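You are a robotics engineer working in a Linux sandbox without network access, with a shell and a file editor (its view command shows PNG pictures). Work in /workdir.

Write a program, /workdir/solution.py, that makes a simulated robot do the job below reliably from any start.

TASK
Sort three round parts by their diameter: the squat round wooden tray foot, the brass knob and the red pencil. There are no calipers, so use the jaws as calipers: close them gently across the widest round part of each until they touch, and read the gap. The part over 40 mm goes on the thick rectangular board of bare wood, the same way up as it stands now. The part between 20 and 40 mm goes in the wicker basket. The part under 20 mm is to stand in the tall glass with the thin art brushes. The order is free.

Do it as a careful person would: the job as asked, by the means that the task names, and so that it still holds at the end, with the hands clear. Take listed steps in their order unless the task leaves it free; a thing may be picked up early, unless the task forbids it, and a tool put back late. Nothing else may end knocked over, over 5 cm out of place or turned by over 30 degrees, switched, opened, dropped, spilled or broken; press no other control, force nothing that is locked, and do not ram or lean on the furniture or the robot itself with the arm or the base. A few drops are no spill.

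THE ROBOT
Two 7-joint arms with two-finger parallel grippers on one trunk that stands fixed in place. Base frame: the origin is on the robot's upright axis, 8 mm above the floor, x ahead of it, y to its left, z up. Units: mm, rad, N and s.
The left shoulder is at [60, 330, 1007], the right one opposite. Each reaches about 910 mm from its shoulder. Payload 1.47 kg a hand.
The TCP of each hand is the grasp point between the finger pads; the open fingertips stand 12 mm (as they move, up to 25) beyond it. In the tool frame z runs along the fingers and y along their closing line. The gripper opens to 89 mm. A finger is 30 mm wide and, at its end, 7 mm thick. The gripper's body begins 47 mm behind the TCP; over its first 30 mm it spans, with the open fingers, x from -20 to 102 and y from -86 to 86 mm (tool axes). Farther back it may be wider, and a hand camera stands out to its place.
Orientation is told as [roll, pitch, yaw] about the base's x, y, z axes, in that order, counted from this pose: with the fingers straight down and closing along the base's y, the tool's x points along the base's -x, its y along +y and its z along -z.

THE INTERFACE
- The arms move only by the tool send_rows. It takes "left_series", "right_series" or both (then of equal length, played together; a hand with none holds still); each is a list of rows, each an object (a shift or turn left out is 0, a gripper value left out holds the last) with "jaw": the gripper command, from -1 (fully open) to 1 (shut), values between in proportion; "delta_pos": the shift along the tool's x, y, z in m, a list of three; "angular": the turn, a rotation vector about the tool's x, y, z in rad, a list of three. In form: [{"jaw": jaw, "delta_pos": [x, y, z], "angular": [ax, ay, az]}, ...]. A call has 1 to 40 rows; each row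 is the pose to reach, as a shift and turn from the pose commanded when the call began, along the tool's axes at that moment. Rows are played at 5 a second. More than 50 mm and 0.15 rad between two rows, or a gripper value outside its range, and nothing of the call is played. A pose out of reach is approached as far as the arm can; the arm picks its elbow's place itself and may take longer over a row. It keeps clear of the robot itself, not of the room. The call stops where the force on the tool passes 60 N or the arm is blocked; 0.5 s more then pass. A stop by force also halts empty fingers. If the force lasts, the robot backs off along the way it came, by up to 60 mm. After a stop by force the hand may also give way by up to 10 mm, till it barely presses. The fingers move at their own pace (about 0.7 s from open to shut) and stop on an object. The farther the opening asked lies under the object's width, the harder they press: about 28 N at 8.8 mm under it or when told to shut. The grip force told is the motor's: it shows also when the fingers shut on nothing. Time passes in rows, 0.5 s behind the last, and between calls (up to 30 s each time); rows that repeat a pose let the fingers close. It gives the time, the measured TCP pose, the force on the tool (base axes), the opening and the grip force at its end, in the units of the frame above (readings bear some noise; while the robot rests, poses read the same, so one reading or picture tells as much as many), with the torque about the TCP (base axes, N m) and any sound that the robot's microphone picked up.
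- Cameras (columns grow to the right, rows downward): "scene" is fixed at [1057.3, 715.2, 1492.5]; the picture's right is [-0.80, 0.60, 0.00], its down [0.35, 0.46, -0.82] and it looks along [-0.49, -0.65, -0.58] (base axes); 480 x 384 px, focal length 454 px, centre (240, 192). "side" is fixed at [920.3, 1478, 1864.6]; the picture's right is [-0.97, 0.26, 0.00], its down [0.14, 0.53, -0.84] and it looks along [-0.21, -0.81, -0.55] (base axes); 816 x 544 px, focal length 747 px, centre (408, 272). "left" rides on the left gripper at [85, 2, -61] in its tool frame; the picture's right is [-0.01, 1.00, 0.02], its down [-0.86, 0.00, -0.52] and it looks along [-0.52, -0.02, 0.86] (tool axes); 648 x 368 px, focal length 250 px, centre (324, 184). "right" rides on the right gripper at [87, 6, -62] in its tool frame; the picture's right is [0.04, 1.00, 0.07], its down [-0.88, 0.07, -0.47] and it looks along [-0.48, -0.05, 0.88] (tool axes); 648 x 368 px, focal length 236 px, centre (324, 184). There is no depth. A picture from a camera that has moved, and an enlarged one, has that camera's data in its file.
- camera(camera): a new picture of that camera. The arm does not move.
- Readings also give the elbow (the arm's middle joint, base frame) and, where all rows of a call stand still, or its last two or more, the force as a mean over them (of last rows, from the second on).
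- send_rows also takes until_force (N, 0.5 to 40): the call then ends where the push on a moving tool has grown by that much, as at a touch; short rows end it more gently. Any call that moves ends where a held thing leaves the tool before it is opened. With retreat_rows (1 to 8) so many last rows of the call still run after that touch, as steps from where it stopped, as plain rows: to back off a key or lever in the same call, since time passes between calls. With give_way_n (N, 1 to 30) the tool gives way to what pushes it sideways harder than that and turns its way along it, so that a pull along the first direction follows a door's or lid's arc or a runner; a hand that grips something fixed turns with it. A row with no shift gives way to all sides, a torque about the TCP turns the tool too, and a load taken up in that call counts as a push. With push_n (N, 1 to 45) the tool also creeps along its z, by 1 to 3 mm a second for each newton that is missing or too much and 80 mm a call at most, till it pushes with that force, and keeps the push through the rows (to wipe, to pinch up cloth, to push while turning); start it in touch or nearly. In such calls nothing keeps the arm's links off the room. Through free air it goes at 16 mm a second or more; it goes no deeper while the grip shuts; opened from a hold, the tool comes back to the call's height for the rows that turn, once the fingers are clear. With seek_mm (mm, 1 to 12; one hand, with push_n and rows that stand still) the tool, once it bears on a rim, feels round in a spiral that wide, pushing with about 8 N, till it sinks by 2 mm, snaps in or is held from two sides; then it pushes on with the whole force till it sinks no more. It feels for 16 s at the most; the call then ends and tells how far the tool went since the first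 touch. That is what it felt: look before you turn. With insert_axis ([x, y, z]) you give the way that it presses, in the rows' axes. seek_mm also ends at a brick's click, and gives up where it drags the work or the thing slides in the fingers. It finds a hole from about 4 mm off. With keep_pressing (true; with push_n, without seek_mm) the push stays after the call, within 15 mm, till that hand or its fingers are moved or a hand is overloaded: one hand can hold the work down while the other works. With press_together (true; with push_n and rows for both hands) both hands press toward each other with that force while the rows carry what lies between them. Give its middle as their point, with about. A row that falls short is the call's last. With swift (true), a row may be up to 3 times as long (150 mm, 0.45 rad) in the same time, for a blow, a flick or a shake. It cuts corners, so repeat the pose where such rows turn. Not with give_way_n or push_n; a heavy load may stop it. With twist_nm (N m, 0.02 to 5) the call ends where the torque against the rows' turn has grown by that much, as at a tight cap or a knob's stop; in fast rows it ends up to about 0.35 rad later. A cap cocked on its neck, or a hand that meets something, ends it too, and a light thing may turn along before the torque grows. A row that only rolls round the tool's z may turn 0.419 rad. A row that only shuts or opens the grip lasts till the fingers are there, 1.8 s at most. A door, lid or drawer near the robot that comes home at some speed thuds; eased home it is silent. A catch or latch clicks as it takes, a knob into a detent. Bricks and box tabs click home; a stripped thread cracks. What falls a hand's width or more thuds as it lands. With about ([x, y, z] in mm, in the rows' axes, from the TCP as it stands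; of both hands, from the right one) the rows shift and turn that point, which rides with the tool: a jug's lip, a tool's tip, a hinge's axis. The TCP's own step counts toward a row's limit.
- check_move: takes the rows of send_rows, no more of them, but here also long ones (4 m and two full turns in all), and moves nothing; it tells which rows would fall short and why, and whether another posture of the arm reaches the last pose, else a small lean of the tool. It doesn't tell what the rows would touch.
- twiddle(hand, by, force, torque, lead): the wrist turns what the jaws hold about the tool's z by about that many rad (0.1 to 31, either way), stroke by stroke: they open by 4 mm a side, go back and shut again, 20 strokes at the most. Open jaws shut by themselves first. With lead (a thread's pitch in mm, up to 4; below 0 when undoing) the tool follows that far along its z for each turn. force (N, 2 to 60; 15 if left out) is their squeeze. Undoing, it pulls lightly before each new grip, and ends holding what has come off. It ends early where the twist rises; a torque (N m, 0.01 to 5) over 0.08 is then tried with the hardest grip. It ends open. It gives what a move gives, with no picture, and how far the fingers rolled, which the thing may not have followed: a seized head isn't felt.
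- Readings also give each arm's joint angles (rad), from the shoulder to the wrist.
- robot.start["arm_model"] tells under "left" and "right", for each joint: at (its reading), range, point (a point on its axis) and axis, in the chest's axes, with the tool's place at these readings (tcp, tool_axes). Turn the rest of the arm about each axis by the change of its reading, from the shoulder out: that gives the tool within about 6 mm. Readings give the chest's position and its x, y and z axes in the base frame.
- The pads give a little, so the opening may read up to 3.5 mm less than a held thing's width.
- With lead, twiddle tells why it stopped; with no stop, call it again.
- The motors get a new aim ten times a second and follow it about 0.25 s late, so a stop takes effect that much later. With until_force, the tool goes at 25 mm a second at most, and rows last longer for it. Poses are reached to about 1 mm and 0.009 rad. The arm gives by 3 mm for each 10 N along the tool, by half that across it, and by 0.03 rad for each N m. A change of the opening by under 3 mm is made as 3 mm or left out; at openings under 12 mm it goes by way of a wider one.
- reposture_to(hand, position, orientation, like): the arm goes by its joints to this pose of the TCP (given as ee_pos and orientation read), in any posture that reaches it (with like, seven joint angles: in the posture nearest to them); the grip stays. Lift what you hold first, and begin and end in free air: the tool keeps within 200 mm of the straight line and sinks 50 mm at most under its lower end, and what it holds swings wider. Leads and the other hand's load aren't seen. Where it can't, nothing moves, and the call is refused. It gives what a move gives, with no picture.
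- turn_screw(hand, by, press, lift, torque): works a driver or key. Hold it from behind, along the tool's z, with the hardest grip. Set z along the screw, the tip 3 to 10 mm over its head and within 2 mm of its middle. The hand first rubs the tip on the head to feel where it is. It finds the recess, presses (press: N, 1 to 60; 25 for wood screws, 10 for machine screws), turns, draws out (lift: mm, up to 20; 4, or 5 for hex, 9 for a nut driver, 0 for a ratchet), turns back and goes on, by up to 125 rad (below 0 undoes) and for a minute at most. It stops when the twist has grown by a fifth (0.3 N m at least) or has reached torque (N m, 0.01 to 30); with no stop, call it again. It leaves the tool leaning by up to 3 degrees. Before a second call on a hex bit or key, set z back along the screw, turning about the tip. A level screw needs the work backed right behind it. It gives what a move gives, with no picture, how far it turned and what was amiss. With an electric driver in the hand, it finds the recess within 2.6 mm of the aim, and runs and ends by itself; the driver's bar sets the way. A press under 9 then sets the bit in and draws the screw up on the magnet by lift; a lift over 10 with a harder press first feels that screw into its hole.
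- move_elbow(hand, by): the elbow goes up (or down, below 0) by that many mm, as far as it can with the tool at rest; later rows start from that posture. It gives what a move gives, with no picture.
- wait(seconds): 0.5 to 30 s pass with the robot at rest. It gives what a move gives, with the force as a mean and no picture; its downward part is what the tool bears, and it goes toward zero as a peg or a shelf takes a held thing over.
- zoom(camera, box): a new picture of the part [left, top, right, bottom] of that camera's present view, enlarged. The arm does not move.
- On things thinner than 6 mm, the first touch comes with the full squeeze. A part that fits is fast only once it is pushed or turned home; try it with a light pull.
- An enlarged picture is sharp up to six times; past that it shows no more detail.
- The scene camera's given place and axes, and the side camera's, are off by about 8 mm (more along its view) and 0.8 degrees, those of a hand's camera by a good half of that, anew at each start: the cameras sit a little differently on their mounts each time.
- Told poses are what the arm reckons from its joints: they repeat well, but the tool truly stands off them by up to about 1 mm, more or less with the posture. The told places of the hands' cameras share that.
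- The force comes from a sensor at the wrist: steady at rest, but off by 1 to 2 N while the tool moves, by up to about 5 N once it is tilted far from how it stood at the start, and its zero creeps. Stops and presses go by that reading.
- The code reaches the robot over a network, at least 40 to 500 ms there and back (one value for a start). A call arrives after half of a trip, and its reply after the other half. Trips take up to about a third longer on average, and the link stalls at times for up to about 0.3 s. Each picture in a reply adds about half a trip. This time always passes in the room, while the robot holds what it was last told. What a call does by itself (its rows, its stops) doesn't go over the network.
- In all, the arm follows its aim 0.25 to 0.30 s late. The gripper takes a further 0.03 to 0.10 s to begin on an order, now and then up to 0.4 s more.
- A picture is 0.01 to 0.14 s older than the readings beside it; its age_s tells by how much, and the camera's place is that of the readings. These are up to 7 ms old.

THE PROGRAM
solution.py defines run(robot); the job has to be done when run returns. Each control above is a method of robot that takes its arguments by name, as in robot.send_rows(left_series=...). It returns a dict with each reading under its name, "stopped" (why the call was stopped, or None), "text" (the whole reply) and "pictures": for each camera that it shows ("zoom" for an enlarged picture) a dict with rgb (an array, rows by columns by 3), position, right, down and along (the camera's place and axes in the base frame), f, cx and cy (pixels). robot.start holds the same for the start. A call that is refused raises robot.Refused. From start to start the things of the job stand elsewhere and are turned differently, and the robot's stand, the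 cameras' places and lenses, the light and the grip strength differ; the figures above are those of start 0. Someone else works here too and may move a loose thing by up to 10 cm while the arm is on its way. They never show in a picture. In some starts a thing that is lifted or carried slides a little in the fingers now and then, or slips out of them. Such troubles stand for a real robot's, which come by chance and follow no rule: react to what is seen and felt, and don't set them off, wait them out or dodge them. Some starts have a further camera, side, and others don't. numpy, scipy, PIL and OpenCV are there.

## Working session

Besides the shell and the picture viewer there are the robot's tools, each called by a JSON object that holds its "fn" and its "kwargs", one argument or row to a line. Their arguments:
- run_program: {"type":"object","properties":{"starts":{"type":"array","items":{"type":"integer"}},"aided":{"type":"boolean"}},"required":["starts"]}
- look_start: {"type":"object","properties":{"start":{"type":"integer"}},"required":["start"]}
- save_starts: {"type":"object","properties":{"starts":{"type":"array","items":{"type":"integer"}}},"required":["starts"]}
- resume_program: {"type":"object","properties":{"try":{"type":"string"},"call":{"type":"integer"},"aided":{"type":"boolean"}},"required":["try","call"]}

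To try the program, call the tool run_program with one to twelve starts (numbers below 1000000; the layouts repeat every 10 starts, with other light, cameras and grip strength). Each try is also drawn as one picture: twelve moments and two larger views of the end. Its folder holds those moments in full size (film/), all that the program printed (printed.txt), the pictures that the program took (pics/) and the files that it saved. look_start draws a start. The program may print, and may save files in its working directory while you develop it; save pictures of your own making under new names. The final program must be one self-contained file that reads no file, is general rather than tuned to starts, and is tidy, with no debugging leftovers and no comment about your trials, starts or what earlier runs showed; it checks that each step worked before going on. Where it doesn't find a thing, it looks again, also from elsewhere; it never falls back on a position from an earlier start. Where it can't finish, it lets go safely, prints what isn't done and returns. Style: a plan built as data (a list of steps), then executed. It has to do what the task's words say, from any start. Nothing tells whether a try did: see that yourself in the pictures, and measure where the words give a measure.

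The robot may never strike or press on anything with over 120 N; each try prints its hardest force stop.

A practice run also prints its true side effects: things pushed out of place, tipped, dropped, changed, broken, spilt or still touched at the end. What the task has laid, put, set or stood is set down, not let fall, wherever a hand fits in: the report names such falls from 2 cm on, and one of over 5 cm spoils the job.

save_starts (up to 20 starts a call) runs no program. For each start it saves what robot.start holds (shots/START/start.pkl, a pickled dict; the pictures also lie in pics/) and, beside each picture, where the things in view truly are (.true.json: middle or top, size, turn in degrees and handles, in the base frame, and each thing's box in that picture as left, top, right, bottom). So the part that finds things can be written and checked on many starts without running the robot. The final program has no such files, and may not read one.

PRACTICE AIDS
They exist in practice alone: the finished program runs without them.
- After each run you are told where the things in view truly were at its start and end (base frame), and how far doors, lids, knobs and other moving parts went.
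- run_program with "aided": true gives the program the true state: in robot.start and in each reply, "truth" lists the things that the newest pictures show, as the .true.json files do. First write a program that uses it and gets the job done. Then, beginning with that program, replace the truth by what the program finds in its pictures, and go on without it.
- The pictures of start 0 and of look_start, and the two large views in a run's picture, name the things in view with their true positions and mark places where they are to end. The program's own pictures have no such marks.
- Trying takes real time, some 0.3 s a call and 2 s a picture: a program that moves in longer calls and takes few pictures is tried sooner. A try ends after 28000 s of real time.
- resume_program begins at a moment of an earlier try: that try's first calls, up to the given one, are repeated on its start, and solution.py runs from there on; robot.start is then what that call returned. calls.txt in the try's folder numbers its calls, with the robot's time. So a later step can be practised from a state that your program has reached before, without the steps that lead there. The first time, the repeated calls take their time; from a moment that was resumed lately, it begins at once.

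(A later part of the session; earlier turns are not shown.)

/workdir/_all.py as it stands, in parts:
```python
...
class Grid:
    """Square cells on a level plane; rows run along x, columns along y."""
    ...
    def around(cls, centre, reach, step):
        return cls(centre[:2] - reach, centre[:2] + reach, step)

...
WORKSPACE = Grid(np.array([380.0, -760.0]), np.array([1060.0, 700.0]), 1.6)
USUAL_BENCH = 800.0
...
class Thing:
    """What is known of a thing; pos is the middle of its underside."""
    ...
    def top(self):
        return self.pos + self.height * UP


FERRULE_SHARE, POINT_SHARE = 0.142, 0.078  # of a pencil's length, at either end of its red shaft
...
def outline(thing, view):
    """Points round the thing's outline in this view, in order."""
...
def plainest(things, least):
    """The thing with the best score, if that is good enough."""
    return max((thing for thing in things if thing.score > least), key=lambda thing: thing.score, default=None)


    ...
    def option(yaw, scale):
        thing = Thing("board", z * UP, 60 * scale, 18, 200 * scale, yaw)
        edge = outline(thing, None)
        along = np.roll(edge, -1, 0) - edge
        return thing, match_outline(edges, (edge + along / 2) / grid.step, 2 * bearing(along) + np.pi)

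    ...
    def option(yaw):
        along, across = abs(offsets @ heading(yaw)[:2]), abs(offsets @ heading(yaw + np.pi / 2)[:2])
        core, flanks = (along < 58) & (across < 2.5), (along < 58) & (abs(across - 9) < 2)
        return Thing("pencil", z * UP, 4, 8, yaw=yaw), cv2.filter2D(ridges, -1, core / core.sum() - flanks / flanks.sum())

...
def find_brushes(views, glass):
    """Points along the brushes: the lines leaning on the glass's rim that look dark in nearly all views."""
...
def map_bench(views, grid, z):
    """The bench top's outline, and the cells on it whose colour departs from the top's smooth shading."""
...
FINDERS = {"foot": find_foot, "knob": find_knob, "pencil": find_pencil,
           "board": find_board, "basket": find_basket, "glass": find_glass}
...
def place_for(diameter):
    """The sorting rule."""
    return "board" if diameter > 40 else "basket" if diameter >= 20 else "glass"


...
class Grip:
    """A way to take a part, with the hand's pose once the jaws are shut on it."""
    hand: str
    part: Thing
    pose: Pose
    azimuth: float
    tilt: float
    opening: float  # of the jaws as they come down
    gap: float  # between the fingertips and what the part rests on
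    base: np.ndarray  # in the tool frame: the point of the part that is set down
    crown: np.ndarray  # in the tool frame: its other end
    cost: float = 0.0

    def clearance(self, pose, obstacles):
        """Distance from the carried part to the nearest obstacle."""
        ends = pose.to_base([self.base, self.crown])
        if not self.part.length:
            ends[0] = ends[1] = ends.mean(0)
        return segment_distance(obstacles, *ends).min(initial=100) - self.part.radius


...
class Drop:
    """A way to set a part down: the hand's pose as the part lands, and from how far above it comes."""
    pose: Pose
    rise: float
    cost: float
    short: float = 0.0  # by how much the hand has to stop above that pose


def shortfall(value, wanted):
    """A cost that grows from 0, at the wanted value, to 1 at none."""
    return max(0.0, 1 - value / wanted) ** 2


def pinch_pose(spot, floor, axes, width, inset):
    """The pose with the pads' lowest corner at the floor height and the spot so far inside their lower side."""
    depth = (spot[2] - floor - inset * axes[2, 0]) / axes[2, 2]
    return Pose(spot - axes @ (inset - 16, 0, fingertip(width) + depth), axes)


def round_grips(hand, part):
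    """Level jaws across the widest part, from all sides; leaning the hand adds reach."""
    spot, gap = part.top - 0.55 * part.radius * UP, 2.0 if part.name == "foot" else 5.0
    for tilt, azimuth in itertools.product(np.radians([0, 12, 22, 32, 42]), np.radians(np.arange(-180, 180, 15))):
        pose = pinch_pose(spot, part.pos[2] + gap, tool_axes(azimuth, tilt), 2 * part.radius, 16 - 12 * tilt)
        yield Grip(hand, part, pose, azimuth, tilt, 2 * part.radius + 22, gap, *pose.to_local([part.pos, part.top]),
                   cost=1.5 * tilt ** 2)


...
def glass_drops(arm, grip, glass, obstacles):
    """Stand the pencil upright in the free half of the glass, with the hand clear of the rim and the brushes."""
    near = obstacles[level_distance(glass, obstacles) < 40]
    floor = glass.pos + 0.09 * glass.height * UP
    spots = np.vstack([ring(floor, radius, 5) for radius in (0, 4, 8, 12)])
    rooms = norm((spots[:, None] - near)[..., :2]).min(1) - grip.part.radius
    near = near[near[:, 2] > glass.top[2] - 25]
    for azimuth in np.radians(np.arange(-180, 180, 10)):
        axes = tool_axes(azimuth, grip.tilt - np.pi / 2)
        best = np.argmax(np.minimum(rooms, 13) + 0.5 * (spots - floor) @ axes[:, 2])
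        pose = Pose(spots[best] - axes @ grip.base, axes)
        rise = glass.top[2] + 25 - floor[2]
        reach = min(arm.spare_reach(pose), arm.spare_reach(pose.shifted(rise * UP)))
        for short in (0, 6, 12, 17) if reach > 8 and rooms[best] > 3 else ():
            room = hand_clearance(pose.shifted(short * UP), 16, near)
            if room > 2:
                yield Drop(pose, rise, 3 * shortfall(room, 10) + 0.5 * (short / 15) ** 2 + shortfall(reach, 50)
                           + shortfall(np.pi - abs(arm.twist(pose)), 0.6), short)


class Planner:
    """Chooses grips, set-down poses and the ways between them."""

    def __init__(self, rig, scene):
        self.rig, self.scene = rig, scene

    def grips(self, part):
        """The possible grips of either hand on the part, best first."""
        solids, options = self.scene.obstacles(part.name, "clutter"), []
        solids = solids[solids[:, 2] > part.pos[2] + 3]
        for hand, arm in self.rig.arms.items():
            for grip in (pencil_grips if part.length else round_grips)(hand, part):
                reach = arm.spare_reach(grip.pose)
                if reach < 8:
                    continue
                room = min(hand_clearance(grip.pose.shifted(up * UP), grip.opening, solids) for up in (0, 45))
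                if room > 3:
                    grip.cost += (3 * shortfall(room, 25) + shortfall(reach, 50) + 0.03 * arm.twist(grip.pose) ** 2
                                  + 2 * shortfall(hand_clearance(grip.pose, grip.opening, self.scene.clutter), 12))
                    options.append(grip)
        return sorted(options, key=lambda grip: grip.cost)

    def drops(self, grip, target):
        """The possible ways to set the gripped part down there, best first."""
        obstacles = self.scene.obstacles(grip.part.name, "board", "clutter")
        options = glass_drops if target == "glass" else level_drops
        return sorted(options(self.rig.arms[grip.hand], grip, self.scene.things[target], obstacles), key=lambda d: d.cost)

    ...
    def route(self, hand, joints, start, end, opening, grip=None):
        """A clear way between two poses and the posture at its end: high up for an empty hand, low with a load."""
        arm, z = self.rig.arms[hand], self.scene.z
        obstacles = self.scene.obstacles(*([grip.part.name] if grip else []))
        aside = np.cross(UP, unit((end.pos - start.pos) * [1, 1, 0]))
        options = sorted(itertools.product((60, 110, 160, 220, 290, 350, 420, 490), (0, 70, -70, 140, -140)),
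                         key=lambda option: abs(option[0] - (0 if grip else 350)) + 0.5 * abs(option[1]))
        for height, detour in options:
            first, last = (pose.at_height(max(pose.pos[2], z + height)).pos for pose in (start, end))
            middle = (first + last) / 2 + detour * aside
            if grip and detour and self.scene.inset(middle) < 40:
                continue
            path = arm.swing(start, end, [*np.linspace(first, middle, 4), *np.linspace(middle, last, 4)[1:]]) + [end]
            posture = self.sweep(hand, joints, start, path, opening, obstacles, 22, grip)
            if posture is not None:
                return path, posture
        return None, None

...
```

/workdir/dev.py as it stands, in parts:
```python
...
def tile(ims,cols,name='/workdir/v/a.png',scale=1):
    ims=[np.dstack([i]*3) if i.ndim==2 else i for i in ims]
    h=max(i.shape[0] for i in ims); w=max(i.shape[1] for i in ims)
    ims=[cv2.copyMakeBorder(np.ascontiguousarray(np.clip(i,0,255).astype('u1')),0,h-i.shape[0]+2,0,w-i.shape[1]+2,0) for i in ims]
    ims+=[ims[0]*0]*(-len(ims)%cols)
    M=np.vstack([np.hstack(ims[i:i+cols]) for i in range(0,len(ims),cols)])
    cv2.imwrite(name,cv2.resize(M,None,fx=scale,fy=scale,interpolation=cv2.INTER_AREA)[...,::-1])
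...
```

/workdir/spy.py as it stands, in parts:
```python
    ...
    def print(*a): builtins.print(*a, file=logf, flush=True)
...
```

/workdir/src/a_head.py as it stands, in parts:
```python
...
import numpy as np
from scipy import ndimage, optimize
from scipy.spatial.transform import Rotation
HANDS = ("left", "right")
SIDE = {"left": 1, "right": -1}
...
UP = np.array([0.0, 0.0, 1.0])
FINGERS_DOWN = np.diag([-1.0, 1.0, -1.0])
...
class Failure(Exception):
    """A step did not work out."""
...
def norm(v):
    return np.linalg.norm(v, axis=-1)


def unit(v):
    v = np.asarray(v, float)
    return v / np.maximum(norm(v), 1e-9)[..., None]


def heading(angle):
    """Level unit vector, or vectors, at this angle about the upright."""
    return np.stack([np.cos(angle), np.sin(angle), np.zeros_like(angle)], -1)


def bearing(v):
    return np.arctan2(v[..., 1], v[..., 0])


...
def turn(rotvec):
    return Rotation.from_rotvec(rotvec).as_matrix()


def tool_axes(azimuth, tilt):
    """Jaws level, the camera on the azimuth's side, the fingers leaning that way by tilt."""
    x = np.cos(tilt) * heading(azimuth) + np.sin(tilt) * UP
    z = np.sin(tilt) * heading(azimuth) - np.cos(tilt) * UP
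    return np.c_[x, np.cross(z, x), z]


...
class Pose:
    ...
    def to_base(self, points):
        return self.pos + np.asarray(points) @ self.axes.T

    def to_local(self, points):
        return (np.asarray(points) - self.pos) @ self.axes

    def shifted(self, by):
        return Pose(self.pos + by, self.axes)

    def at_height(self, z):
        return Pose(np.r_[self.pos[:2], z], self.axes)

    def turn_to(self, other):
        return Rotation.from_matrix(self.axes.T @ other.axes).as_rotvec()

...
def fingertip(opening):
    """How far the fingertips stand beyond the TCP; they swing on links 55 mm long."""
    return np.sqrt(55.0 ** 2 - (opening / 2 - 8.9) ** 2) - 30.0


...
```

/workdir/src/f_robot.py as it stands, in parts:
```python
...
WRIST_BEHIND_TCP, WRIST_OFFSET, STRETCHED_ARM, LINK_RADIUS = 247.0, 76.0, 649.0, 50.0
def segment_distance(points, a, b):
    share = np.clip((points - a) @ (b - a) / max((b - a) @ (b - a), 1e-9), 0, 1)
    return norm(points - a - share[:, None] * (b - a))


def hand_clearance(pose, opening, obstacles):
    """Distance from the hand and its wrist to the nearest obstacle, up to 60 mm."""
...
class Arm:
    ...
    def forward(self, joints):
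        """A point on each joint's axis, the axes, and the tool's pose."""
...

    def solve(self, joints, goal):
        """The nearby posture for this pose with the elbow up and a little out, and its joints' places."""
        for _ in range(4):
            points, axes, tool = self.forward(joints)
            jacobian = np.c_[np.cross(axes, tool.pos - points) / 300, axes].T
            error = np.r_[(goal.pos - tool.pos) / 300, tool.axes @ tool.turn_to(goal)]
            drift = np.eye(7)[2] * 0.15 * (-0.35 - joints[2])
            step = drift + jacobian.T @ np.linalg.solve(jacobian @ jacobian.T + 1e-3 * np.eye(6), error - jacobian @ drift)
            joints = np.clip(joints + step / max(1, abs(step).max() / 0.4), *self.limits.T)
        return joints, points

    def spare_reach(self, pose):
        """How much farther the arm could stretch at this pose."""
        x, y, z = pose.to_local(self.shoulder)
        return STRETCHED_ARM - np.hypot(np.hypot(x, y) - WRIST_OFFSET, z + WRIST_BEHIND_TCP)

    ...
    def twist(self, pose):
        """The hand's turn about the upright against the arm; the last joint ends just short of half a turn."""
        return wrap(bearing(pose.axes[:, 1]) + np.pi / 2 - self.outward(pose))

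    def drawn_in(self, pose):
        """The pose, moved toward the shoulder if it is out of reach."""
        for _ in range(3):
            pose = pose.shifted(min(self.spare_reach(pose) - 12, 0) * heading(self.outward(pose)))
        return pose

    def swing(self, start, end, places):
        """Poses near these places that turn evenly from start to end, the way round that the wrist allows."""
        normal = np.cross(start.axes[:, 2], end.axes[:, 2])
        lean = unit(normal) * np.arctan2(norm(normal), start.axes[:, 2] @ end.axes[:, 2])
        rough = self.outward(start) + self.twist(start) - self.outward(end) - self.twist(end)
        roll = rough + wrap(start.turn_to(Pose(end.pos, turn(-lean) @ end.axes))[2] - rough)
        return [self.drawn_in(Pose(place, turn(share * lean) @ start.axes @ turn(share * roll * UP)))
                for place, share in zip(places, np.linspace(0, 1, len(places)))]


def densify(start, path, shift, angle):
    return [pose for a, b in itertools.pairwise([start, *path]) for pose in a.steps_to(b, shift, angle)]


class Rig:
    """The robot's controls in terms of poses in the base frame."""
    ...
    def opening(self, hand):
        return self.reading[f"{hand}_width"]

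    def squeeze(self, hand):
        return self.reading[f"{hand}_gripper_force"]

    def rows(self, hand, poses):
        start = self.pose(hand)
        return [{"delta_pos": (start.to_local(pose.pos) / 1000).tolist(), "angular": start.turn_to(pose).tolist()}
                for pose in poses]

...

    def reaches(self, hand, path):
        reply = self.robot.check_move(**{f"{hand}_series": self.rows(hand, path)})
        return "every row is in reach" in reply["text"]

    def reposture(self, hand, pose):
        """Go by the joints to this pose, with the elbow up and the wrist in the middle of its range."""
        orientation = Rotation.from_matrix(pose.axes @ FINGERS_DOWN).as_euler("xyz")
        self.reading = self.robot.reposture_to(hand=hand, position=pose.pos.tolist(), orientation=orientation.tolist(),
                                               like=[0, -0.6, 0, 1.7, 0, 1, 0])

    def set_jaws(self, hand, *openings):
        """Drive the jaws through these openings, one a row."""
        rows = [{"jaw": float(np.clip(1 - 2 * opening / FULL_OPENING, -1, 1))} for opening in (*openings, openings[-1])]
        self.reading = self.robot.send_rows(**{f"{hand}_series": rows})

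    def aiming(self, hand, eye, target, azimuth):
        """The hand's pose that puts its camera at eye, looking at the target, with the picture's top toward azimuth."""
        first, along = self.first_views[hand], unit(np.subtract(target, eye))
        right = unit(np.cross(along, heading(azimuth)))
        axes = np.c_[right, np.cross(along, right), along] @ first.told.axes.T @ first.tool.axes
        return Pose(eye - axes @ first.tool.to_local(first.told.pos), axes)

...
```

```bash
cd /workdir; cat > src/g_plan.py <<'E'
# ---------------------------------------------------------------- planning grips and ways

HOVER = 80.0  # how far above a grip the hand takes its last look
LIFT = 30.0  # how far a part is raised before it is carried
MARGIN = 18.0  # room kept round the hand and its load on the way


def place_for(diameter):
    """The sorting rule."""
    return "board" if diameter > 40 else "basket" if diameter >= 20 else "glass"


@dataclass
class Grip:
    """A way to take a part, with the hand's pose once the jaws are shut on it."""
    hand: str
    part: Thing
    pose: Pose
    tilt: float
    opening: float  # of the jaws as they come down
    gap: float  # between the fingertips and what the part rests on
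    spine: np.ndarray  # in the tool frame: the far and the near end of a level line through the part
    cost: float

    @property
    def girth(self):
        """How far the part stands out from its spine."""
        return self.part.height / 2

    def clearance(self, pose, obstacles):
        return segment_distance(obstacles, *pose.to_base(self.spine)).min(initial=100) - self.girth


@dataclass
class Drop:
    """A way to set a part down: the hand's pose as the part lands, and from how far above it comes."""
    pose: Pose
    rise: float
    cost: float
    short: float = 0.0  # by how much the hand has to stop above that pose

    @property
    def above(self):
        return self.pose.shifted(self.rise * UP)


@dataclass
class Errand:
    """A grip, the way to just above it, and the place that the part can be brought to with it."""
    grip: Grip
    way: list
    target: Thing
    cost: float


def shortfall(value, wanted):
    """A cost that grows from 0, at the wanted value, to 1 at none."""
    return max(0.0, 1 - value / wanted) ** 2


def cheapest_first(options):
    return sorted(options, key=lambda option: option.cost)


def pinch_pose(spot, floor, axes, width, inset):
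    """The pose with the pads' lowest corner at the floor height and the spot so far inside their lower side."""
    depth = (spot[2] - floor - inset * axes[2, 0]) / axes[2, 2]
    return Pose(spot - axes @ (inset - 16, 0, fingertip(width) + depth), axes)


def round_grips(hand, part):
    """Level jaws across the widest part, from all sides; leaning the hand adds reach."""
    widest, centre = part.top - 0.55 * part.radius * UP, (part.pos + part.top) / 2
    for tilt, azimuth in itertools.product(np.radians([0, 12, 22, 32, 42]), np.radians(np.arange(-180, 180, 15))):
        pose = pinch_pose(widest, part.pos[2] + 2, tool_axes(azimuth, tilt), 2 * part.radius, 16 - 12 * tilt)
        half = (part.radius - part.height / 2) * heading(azimuth)
        yield Grip(hand, part, pose, tilt, 2 * part.radius + 22, 2, pose.to_local([centre + half, centre - half]), 1.5 * tilt ** 2)


def pencil_grips(hand, part):
    """At an end, the hand leaning along the pencil, to hang it into the glass; in the middle, only to shift it."""
    centre = part.pos + part.radius * UP
    for sense, margin in ((1, 0.1 * part.length), (-1, POINT_SHARE * part.length + 8)):
        half = sense * part.length / 2 * part.axis
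        end = centre - half + margin * unit(half)
        for spot, degrees in ((end, 25), (end, 35), (end, 43), (end, 50), (centre, 15), (centre, 40)):
            tilt = np.radians(degrees)
            pose = pinch_pose(spot, part.pos[2], tool_axes(bearing(half), tilt), 8, 2.5)
            yield Grip(hand, part, pose, tilt, 26.0, 0, pose.to_local([centre + half, centre - half]),
                       0.15 * (sense < 0) + 2 * (tilt - 0.7) ** 2)


def level_drops(arm, grip, target, obstacles):
    """Set the part down as it stood: near the middle of the board or basket, or on a spot of the bench."""
    middle = floor_of(target) + grip.girth * UP
    nearer = unit((arm.shoulder - middle) * [1, 1, 0])
    azimuths = target.yaw + np.radians(np.arange(0, 360, 180 if grip.part.length else 15))
    for off, azimuth in itertools.product((0, 20), azimuths):
        axes = tool_axes(azimuth, grip.tilt)
        pose = Pose(middle + off * nearer - axes @ grip.spine.mean(0), axes)
        drop = Drop(pose, 130 if target.name == "basket" else 25, off / 100)
        reach = min(arm.spare_reach(pose), arm.spare_reach(drop.above))
        if reach > 8 and (room := hand_clearance(pose, grip.opening, obstacles)) > 8:
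            drop.cost += (shortfall(room, 30) + shortfall(reach, 60)
                          + 0.05 * abs(arm.twist(pose) - arm.twist(grip.pose)) + 0.03 * arm.twist(pose) ** 2)
            yield drop


def glass_drops(arm, grip, glass, obstacles):
    """Stand the pencil upright in the free half of the glass, with the hand clear of the rim and the brushes."""
    near, floor = obstacles[level_distance(glass, obstacles) < 40], floor_of(glass)
    spots = np.vstack([ring(floor, radius, 5) for radius in (0, 4, 8, 12)])
    rooms = norm((spots[:, None] - near)[..., :2]).min(1) - grip.part.radius
    near = near[near[:, 2] > glass.top[2] - 25]
    for azimuth in np.radians(np.arange(-180, 180, 10)):
        axes = tool_axes(azimuth, grip.tilt - np.pi / 2)
        best = np.argmax(np.minimum(rooms, 13) + 0.5 * (spots - floor) @ axes[:, 2])
        drop = Drop(Pose(spots[best] - axes @ grip.spine[0], axes), glass.top[2] + 30 - floor[2], 0)
        reach = min(arm.spare_reach(drop.pose), arm.spare_reach(drop.above))
        if reach < 8 or rooms[best] < 3 or drop.pose.pos[2] < glass.top[2]:
            continue
        for short in (0, 6, 11, 16):
            room = hand_clearance(drop.pose.shifted(short * UP), 16, near)
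            if room > 2:
                yield replace(drop, short=short, cost=3 * shortfall(room, 10) + 0.5 * (short / 15) ** 2 + shortfall(reach, 50)
                              + shortfall(np.pi - abs(arm.twist(drop.pose)), 0.8)
                              + 0.08 * abs(arm.twist(drop.pose) - arm.twist(grip.pose)))


class Planner:
    """Chooses grips, set-down poses and the ways between them."""

    def __init__(self, rig, scene):
        self.rig, self.scene = rig, scene

    def grips(self, part):
        """The possible grips of either hand on the part, best first."""
        solids, options = self.scene.obstacles(part.name, "clutter"), []
        solids = solids[solids[:, 2] > part.pos[2] + 3]
        for hand, arm in self.rig.arms.items():
            for grip in (pencil_grips if part.length else round_grips)(hand, part):
                poses = [grip.pose.shifted(up * UP) for up in (0, HOVER / 2, HOVER)]
                reach = min(map(arm.spare_reach, poses))
                if reach > 8 and (room := min(hand_clearance(pose, grip.opening, solids) for pose in poses)) > 3:
                    grip.cost += (3 * shortfall(room, 25) + shortfall(reach, 50) + 0.03 * arm.twist(grip.pose) ** 2
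                                  + 2 * shortfall(hand_clearance(grip.pose, grip.opening, self.scene.clutter), 12))
                    options.append(grip)
        return cheapest_first(options)

    def drops(self, grip, target):
        """The possible ways to set the gripped part down there, best first."""
        obstacles = self.scene.obstacles(grip.part.name, "clutter", *{target.name} & {"board"})
        options = glass_drops if target.name == "glass" else level_drops
        return cheapest_first(options(self.rig.arms[grip.hand], grip, target, obstacles))

    def pairings(self, part, target):
        """Cost, grip and drop of the likely ways to bring the part there, best first."""
        options = []
        for grip in self.grips(part):
            if len(options) > 40 and grip.cost > min(option[0] for option in options):
                break
            options += [(grip.cost + drop.cost, grip, drop) for drop in self.drops(grip, target)[:12:3]]
        return sorted(options, key=lambda option: option[0])

    def risk(self, path, grip, obstacles):
        """Long ways cost more, and so do those that carry a part high, near the bench's edge or over other things."""
        if not grip:
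            return len(path)
        spines = [pose.to_base(grip.spine) for pose in path]
        return sum(0.3 + (spine[:, 2].min() - self.scene.z) / 150 + 2 * shortfall(self.scene.inset(spine.mean(0)), 120)
                   + 0.5 * shortfall(segment_distance(obstacles[:, :2], *spine[:, :2]).min(), 50) for spine in spines)

    def route(self, hand, joints, start, end, opening, grip=None):
        """A clear way between two poses and the posture at its end: high up for an empty hand, low with a load."""
        arm, z = self.rig.arms[hand], self.scene.z
        obstacles = self.scene.obstacles(*([grip.part.name] if grip else []))

        def room(pose):
            load = [grip.clearance(pose, obstacles), pose.to_base(grip.spine)[:, 2].min() - grip.girth - z] if grip else []
            return min([hand_clearance(pose, opening, obstacles), *load])

        ends = [(pose.pos, room(pose)) for pose in (start, end)]

        def clear(pose, share=1.0):
            wanted = min(MARGIN, *(0.7 * free - 1 + 0.05 * norm(pose.pos - pos) for pos, free in ends))
            return room(pose) >= share * wanted

        def lowest(pose):
            levels = z + (55 if grip else 310) + np.array([0, 18, 45, 80, 120, 170, 230, 300, 370, 440])
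            return next((level for level in levels if clear(arm.drawn_in(pose.at_height(level)))), levels[-1])

        def arch(detour, slope):
            stations = arm.swing(start, end, detour)
            heights = ndimage.maximum_filter1d([start.pos[2], *map(lowest, stations[1:-1]), end.pos[2]], 3)
            index = np.arange(len(heights))
            heights = (heights - slope * abs(index - index[:, None])).max(1)
            heights = np.minimum(np.maximum.accumulate(heights), np.maximum.accumulate(heights[::-1])[::-1])
            return [arm.drawn_in(pose.at_height(height)) for pose, height in zip(stations, heights)] + [end]

        for slope in (45, 0):
            paths = (arch(detour, slope) for detour in (0, 50, -50, 110, -110))
            for path in sorted(paths, key=lambda path: self.risk(path, grip, obstacles)):
                poses = densify(start, path, 20, 0.13)
                if all(clear(pose, 0.7) for pose in poses) and (posture := arm.trace(joints, poses, obstacles)) is not None:
                    return path, posture
        return None, None

    def way_to(self, hand, end, grip=None):
        """A clear way from where the hand is, or None."""
        return self.route(hand, self.rig.joints(hand), self.rig.pose(hand), end, self.rig.opening(hand), grip)[0]

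    def direct(self, part, target):
        """The best errand that brings the part there in one go, or None."""
        for cost, grip, drop in self.pairings(part, target)[:40]:
            hand, lifted = grip.hand, grip.pose.shifted(LIFT * UP)
            way, joints = self.route(hand, self.rig.joints(hand), self.rig.pose(hand), grip.pose.shifted(HOVER * UP), grip.opening)
            onward = way and self.route(hand, joints, lifted, drop.above, 2 * part.radius, grip)[0]
            if onward and self.rig.reaches(hand, [*way, grip.pose], [*onward, drop.pose]):
                return Errand(grip, way, target, cost)
        return None

    def errand(self, part, target):
        """The errand to the target or, where that is awkward, to a spot of the bench from which it is easy."""
        direct = self.direct(part, target)
        limit = direct.cost - 1.2 if direct else np.inf
        stops = []
        for spot in self.scene.free_spots(part) if limit > 1 else ():
            onward = self.pairings(replace(part, pos=spot.pos, yaw=spot.yaw), target)
            stops += [(cost + shortfall(spot.radius, 70), spot) for cost, _, _ in onward[:1]]
        for cost, spot in sorted(stops, key=lambda stop: stop[0])[:6]:
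            relay = cost < limit and self.direct(part, spot)
            if relay and cost + relay.cost < limit:
                return relay
        if not direct:
            raise Failure(f"no hand has a clear way to bring the {part.name} to the {target.name}")
        return direct

    def delivery(self, grip, *targets):
        """The first of the targets that the held part can be set down at, the drop, and the way to just above it."""
        for target in targets:
            for drop in self.drops(grip, target)[:25]:
                way = self.way_to(grip.hand, drop.above, grip)
                if way and self.rig.reaches(grip.hand, [*way, drop.pose]):
                    return drop, way
        raise Failure(f"there is no clear way to set the {grip.part.name} down")


E
python - <<'E'
f=open('src/f_robot.py').read()
a=f.index('    def solve('); b=f.index('    def spare_reach')
f=f[:a]+'''    def trace(self, joints, poses, obstacles):
        """The posture after these poses, with the elbow up and a little out; None if the forearm has no room."""
        for goal in poses:
            for _ in range(3):
                points, axes, tool = self.forward(joints)
                jacobian = np.c_[np.cross(axes, tool.pos - points) / 300, axes].T
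                error = np.r_[(goal.pos - tool.pos) / 300, tool.axes @ tool.turn_to(goal)]
                drift = np.eye(7)[2] * 0.15 * (-0.35 - joints[2])
                step = drift + jacobian.T @ np.linalg.solve(jacobian @ jacobian.T + 1e-3 * np.eye(6), error - jacobian @ drift)
                joints = np.clip(joints + step / max(1, abs(step).max() / 0.4), *self.limits.T)
            links = itertools.pairwise([points[3], points[4], goal.to_base(-WRIST_BEHIND_TCP * UP)])
            if self.spare_reach(goal) < 0 or min(segment_distance(obstacles, *link).min() for link in links) < LINK_RADIUS + 12:
                return None
        return joints

'''+f[b:]
f=f.replace('''    def swing(self, start, end, places):
        """Poses near these places that turn evenly from start to end, the way round that the wrist allows."""
''','''    def swing(self, start, end, detour):
        """Poses on a bow from start to end that lean and roll evenly, the way round that the wrist allows."""
''')
a=f.index('        return [self.drawn_in(Pose(place'); b=f.index('def densify')
f=f[:a]+'''        way = end.pos - start.pos
        bow = 4 * detour * unit(np.cross(UP, way))
        count = 3 + int(max(np.hypot(norm(way[:2]), 2.3 * detour) / 30, abs(roll) / 0.2))
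        return [Pose(start.pos + share * way + share * (1 - share) * bow, turn(share * lean) @ start.axes @ turn(share * roll * UP))
                for share in np.linspace(0, 1, count)]


'''+f[b:]
a=f.index('    def reaches'); b=f.index('    def reposture')
f=f[:a]+'''    def reaches(self, hand, *legs):
        """Whether the arm can follow these paths, one after the other."""
        poses = [leg[i] for leg in legs for i in np.unique(np.linspace(0, len(leg) - 1, 40 // len(legs)).astype(int))]
        return "every row is in reach" in self.robot.check_move(**{f"{hand}_series": self.rows(hand, poses)})["text"]

'''+f[b:]
f=f.replace('''    def rows(self''','''    def holds(self, hand, width):
        return self.squeeze(hand) > 5 and self.opening(hand) > 0.5 * width

    def rows(self''')
f=f.replace('''    def aiming(''','''    def close_to_touch(self, hand, expected):
        """Close the jaws a millimetre at a time until they touch something, and give the gap then.

        The gripper makes no change under 3 mm, so each step goes by way of a wider opening.
        """
        for asked in np.arange(min(self.opening(hand) - 4, 1.15 * expected + 4), 0.4 * expected, -1.0):
            self.set_jaws(hand, asked + 4.5, asked)
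            if self.squeeze(hand) > 1 and self.opening(hand) > asked:
                return self.opening(hand)
        raise Failure("the jaws met nothing")

    def aiming(''')
open('src/f_robot.py','w').write(f)
E
cat > src/e_scene.py <<'E'
# ---------------------------------------------------------------- the bench and what is on it

PARTS = ("foot", "knob", "pencil")
PLACES = ("board", "basket", "glass")


def ring(centre, radius, spacing):
    return centre + radius * heading(np.linspace(0, 2 * np.pi, int(2 * np.pi * radius / spacing) + 1, endpoint=False))


def surface(thing):
    """Points on the thing, close enough together to keep a hand off it."""
    if thing.name == "pencil":
        return thing.top + np.outer(np.linspace(-0.5, 0.5, 30) * thing.length, thing.axis)
    if thing.name == "board":
        return np.linspace(thing.top, outline(thing, None), 7).reshape(-1, 3)
    if thing.name == "basket":
        profile, spacing = [(0.55, 0.2), (0.68, 0.45), (0.8, 0.75), (0.87, 1.05), (0.94, 1.1), (1, 1.05), (1, 0.85)], 12
    elif thing.name == "glass":
        profile, spacing = [(0.93, 1.01), (1.04, 1.01)] + [(0.84 + 0.09 * h, h) for h in np.arange(0.1, 1, 0.06)], 5
    else:
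        profile, spacing = [(1, 0.3), (1, 0.75), (0.6, 1), (0, 1)], 6
    return np.vstack([ring(thing.pos + h * thing.height * UP, r * thing.radius, spacing) for r, h in profile])


def floor_of(place):
    """The middle of the surface that things rest on there."""
    return place.pos + (1 if place.name == "board" else 0.09) * place.height * UP


def level_distance(thing, points):
    """How far the points lie outside the thing's footprint; negative inside."""
    offset = (points - thing.pos) * [1, 1, 0]
    if not thing.length:
        return norm(offset) - thing.radius
    return np.maximum(abs(offset @ thing.axis) - thing.length / 2, abs(offset @ np.cross(UP, thing.axis)) - thing.radius)


@dataclass
class Scene:
    z: float = USUAL_BENCH
    things: dict = field(default_factory=dict)
    border: np.ndarray = None
    clutter: np.ndarray = None
    brushes: np.ndarray = None

    def place_of(self, part):
        """The name of what the part rests on or in."""
        for name, share in (("board", 0), ("basket", 0.35), ("glass", 0)):
            if name in self.things and level_distance(self.things[name], part.pos) < -share * self.things[name].radius:
                return name
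        return "bench"

    def search(self, name, views):
        """The thing as the views show it, or None; parts are also looked for on the board and in the basket."""
        find = FINDERS[name]
        if name in PLACES:
            return find(views, WORKSPACE, self.z)
        found = {"bench": find(views, WORKSPACE, self.z)}
        for place in {"board", "basket"} & set(self.things):
            floor = floor_of(self.things[place])
            found[place] = find(views, Grid.around(floor, 120, WORKSPACE.step), floor[2])
        return plainest((part for place, part in found.items() if part and self.place_of(part) == place), 0)

    def complete(self, views):
        """Add those of the missing things that the views show; gives the names of the others."""
        for name in PLACES + PARTS:
            if name not in self.things and (thing := self.search(name, views)):
                self.things[name] = thing
        return [name for name in PLACES + PARTS if name not in self.things]

    def chart(self, views):
        """Note the bench's edge, the brushes, and whatever lies about besides the things of the job."""
        self.border, cells = map_bench(views, replace(WORKSPACE, step=3.0), self.z)
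        cells = np.unique(np.round(cells[:, :2] / 12) * 12, axis=0)
        cells = np.c_[cells, np.full(len(cells), self.z)]
        for thing in self.things.values():
            cells = cells[level_distance(thing, cells) > 25 + 0.4 * thing.height]
        self.clutter = np.vstack([cells + height * UP for height in (20, 45, 70)])
        self.brushes = find_brushes(views, self.things["glass"]) if "glass" in self.things else np.zeros((0, 3))

    def obstacles(self, *without):
        solids = [surface(thing) for name, thing in self.things.items() if name not in without]
        return np.vstack(solids + [self.brushes] + ([] if "clutter" in without else [self.clutter]))

    def inset(self, point):
        """How far inside the bench's edge a point lies."""
        return cv2.pointPolygonTest(self.border[:, :2].astype(np.float32), (float(point[0]), float(point[1])), True)

    def free_spots(self, part):
        """Places on the bench where the part could be laid, roomiest first; their radius is the room left."""
        nearest = spatial.KDTree(self.obstacles(part.name)[:, :2])
        points = Grid(np.array([480.0, -240.0]), np.array([780.0, 400.0]), 20.0).points(self.z).reshape(-1, 3)
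        spots = []
        for yaw in np.radians([-45, 0, 45, 90] if part.length else [0]):
            lines = points[:, None] + np.linspace(-0.5, 0.5, 5)[:, None] * part.length * heading(yaw)
            rooms = np.minimum(nearest.query(lines[..., :2])[0].min(1), [min(map(self.inset, line)) for line in lines]) - part.radius
            for _ in range(5 if part.length else 10):
                best = rooms.argmax()
                if rooms[best] > 20:
                    spots.append(Thing("bench", points[best].astype(float), rooms[best], 0, yaw=yaw))
                rooms[norm(points - points[best]) < 110] = 0
        return sorted(spots, key=lambda spot: -spot.radius)


E
sed -i 's/from scipy import ndimage, optimize/from scipy import ndimage, optimize, spatial/' src/a_head.py
cat > t6.py <<'E'
from dev import *
class Fake:
    def __init__(s,st): s.start=st
    def check_move(s,**k): return {'text':'every row is in reach'}
def mk(s):
    V,T=load(s,1); V=V[2:]
    rig=Rig(Fake(T['start'])); rd=dict(T['start'])
    for h in HANDS:
        P=Pose(np.array([440,SIDE[h]*520,1200.]),tool_axes(0,.52)); q=np.array([0.426, -0.688, -0.194, 2.143, -0.26, 1.173, 0.281])
        q=rig.arms[h].trace(q,[P]*10,np.zeros((1,3)))
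        rd[h+'_ee_pos']=P.pos; rd[h+'_orientation']=Rotation.from_matrix(P.axes@FINGERS_DOWN).as_euler('xyz'); rd[h+'_joint angles']=q
    rig.reading=rd
    sc=Scene(T['z'])
    for n in FINDERS:
        t=T[n]; sc.things[n]=Thing(n,np.r_[t['centre'][:2],T['z']],t['size'][1]/2,t['size'][2],t['size'][0] if n in('pencil','board') else 0,np.radians(t['yaw']))
    sc.chart(V)
    return rig,sc,Planner(rig,sc)
def draw(sc,paths):
    im=np.full((330,620,3),255,'u1'); px=lambda p:(int(280-p[1]/2),int((1050-p[0])/2))
    cv2.polylines(im,[np.array([px(p) for p in sc.border])],True,(0,0,0))
    for p in sc.obstacles(): cv2.circle(im,px(p),0,(120,120,120))
    for P in paths:
        for a,b in P:
            h=min(a[2],b[2])-sc.z; c=(int(min(255,h*1.3)),int(max(0,200-h)),0); cv2.line(im,px(a),px(b),c,1); cv2.circle(im,px(b),2,c)
    return im
if __name__=='__main__':
  ims=[]
  for s in range(10):
    rig,sc,pl=mk(s); PP=[]
    for n in sys.argv[1].split(','):
        t0=time.time(); p=sc.things[n]; tg=sc.things[place_for(2*p.radius)]
        try: e=pl.errand(p,tg)
        except Failure as x: print(s,n,x); continue
        g=e.grip; a=rig.arms[g.hand]; t1=time.time()-t0
        w,j=pl.route(g.hand,rig.joints(g.hand),rig.pose(g.hand),g.pose.shifted(HOVER*UP),g.opening)
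        for d in pl.drops(g,e.target):
            c=pl.route(g.hand,j,g.pose.shifted(LIFT*UP),d.above,2*p.radius,g)[0]
            if c: break
        PP.append([q.to_base(g.spine) for q in c])
        print(s,n,g.hand,e.target.name,'az %.0f tilt %.0f cost %.2f tw %.1f'%(np.degrees(bearing(g.pose.axes[:,0])),np.degrees(g.tilt),g.cost,a.twist(g.pose)),'| drop %.2f short %d tw %.1f'%(d.cost,d.short,a.twist(d.pose)),'hmax %.0f'%max(q.pos[2]-sc.z for q in c),'%.1fs'%t1)
    ims.append(draw(sc,PP))
  tile(ims,3,scale=.85)
E
python t6.py foot,knob,pencil
```

```text
0 foot left board az -120 tilt 22 cost 0.65 tw -2.1 | drop 0.09 short 0 tw -0.4 hmax 73 0.5s
0 knob right basket az 60 tilt 22 cost 0.23 tw 0.4 | drop 0.05 short 0 tw 0.2 hmax 175 0.8s
0 pencil left glass az 94 tilt 43 cost 0.12 tw 2.0 | drop 0.63 short 16 tw 1.9 hmax 326 0.4s
1 foot left board az -90 tilt 32 cost 0.52 tw -1.2 | drop 0.13 short 0 tw 0.0 hmax 73 0.5s
1 knob right basket az 60 tilt 12 cost 0.07 tw 0.4 | drop 0.06 short 0 tw 0.5 hmax 225 0.7s
1 pencil left glass az -85 tilt 50 cost 0.39 tw -1.6 | drop 0.90 short 11 tw 2.5 hmax 359 0.4s
2 foot right board az 60 tilt 42 cost 0.82 tw 0.8 | drop 0.38 short 0 tw 0.9 hmax 73 1.8s
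2 knob right basket az 60 tilt 22 cost 0.23 tw 0.4 | drop 0.02 short 0 tw 0.3 hmax 175 0.9s
2 pencil left glass az -1 tilt 50 cost 0.06 tw 0.2 | drop 0.56 short 11 tw -1.6 hmax 425 0.6s
3 foot left board az -30 tilt 22 cost 0.22 tw -0.1 | drop 0.68 short 0 tw 0.9 hmax 73 1.0s
3 knob right basket az 30 tilt 12 cost 0.07 tw -0.0 | drop 0.11 short 0 tw -0.0 hmax 175 0.7s
3 pencil left glass az -71 tilt 50 cost 0.31 tw -1.8 | drop 0.70 short 16 tw -1.8 hmax 355 0.4s
4 foot left board az 0 tilt 12 cost 0.09 tw 0.6 | drop 0.04 short 0 tw 0.3 hmax 73 0.7s
4 knob right basket az 45 tilt 22 cost 0.22 tw -0.0 | drop 0.05 short 0 tw 0.0 hmax 225 0.9s
4 pencil left glass az -14 tilt 43 cost 0.01 tw -0.4 | drop 0.80 short 16 tw 2.0 hmax 355 0.4s
5 foot left board az -30 tilt 22 cost 0.22 tw 0.0 | drop 0.01 short 0 tw 0.1 hmax 73 0.6s
5 knob right basket az 45 tilt 22 cost 0.22 tw -0.0 | drop 0.03 short 0 tw -0.0 hmax 225 1.2s
5 pencil left glass az 26 tilt 43 cost 0.03 tw 0.8 | drop 0.68 short 16 tw 1.8 hmax 355 0.4s
6 foot left board az -45 tilt 32 cost 0.48 tw -0.7 | drop 0.19 short 0 tw -0.4 hmax 73 5.3s
6 knob left bench az -90 tilt 32 cost 0.55 tw -1.4 | drop 0.06 short 0 tw -0.3 hmax 285 3.6s
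6 pencil left glass az 12 tilt 50 cost 0.21 tw 0.3 | drop 0.81 short 16 tw 1.7 hmax 355 0.3s
7 foot left board az -15 tilt 12 cost 0.07 tw 0.1 | drop 0.02 short 0 tw -0.0 hmax 73 0.5s
7 knob right basket az 45 tilt 12 cost 0.07 tw -0.1 | drop 0.01 short 0 tw 0.1 hmax 285 0.8s
7 pencil right glass az 82 tilt 35 cost 1.04 tw 0.8 | drop 0.92 short 16 tw -1.9 hmax 355 0.7s
8 foot left board az -60 tilt 22 cost 0.24 tw -0.7 | drop 0.02 short 0 tw -0.6 hmax 73 0.5s
8 knob right basket az 45 tilt 12 cost 0.09 tw -0.0 | drop 0.03 short 0 tw 0.1 hmax 225 0.8s
8 pencil right glass az -11 tilt 50 cost 0.37 tw -1.3 | drop 0.44 short 11 tw -1.6 hmax 365 0.5s
9 foot left board az -15 tilt 32 cost 0.73 tw 0.2 | drop 0.38 short 0 tw -0.0 hmax 73 0.4s
9 knob right basket az 45 tilt 22 cost 0.33 tw 0.1 | drop 0.00 short 0 tw 0.1 hmax 225 0.8s
9 pencil left glass az 0 tilt 43 cost 0.01 tw 0.2 | drop 0.74 short 16 tw 2.3 hmax 360 0.3s
```

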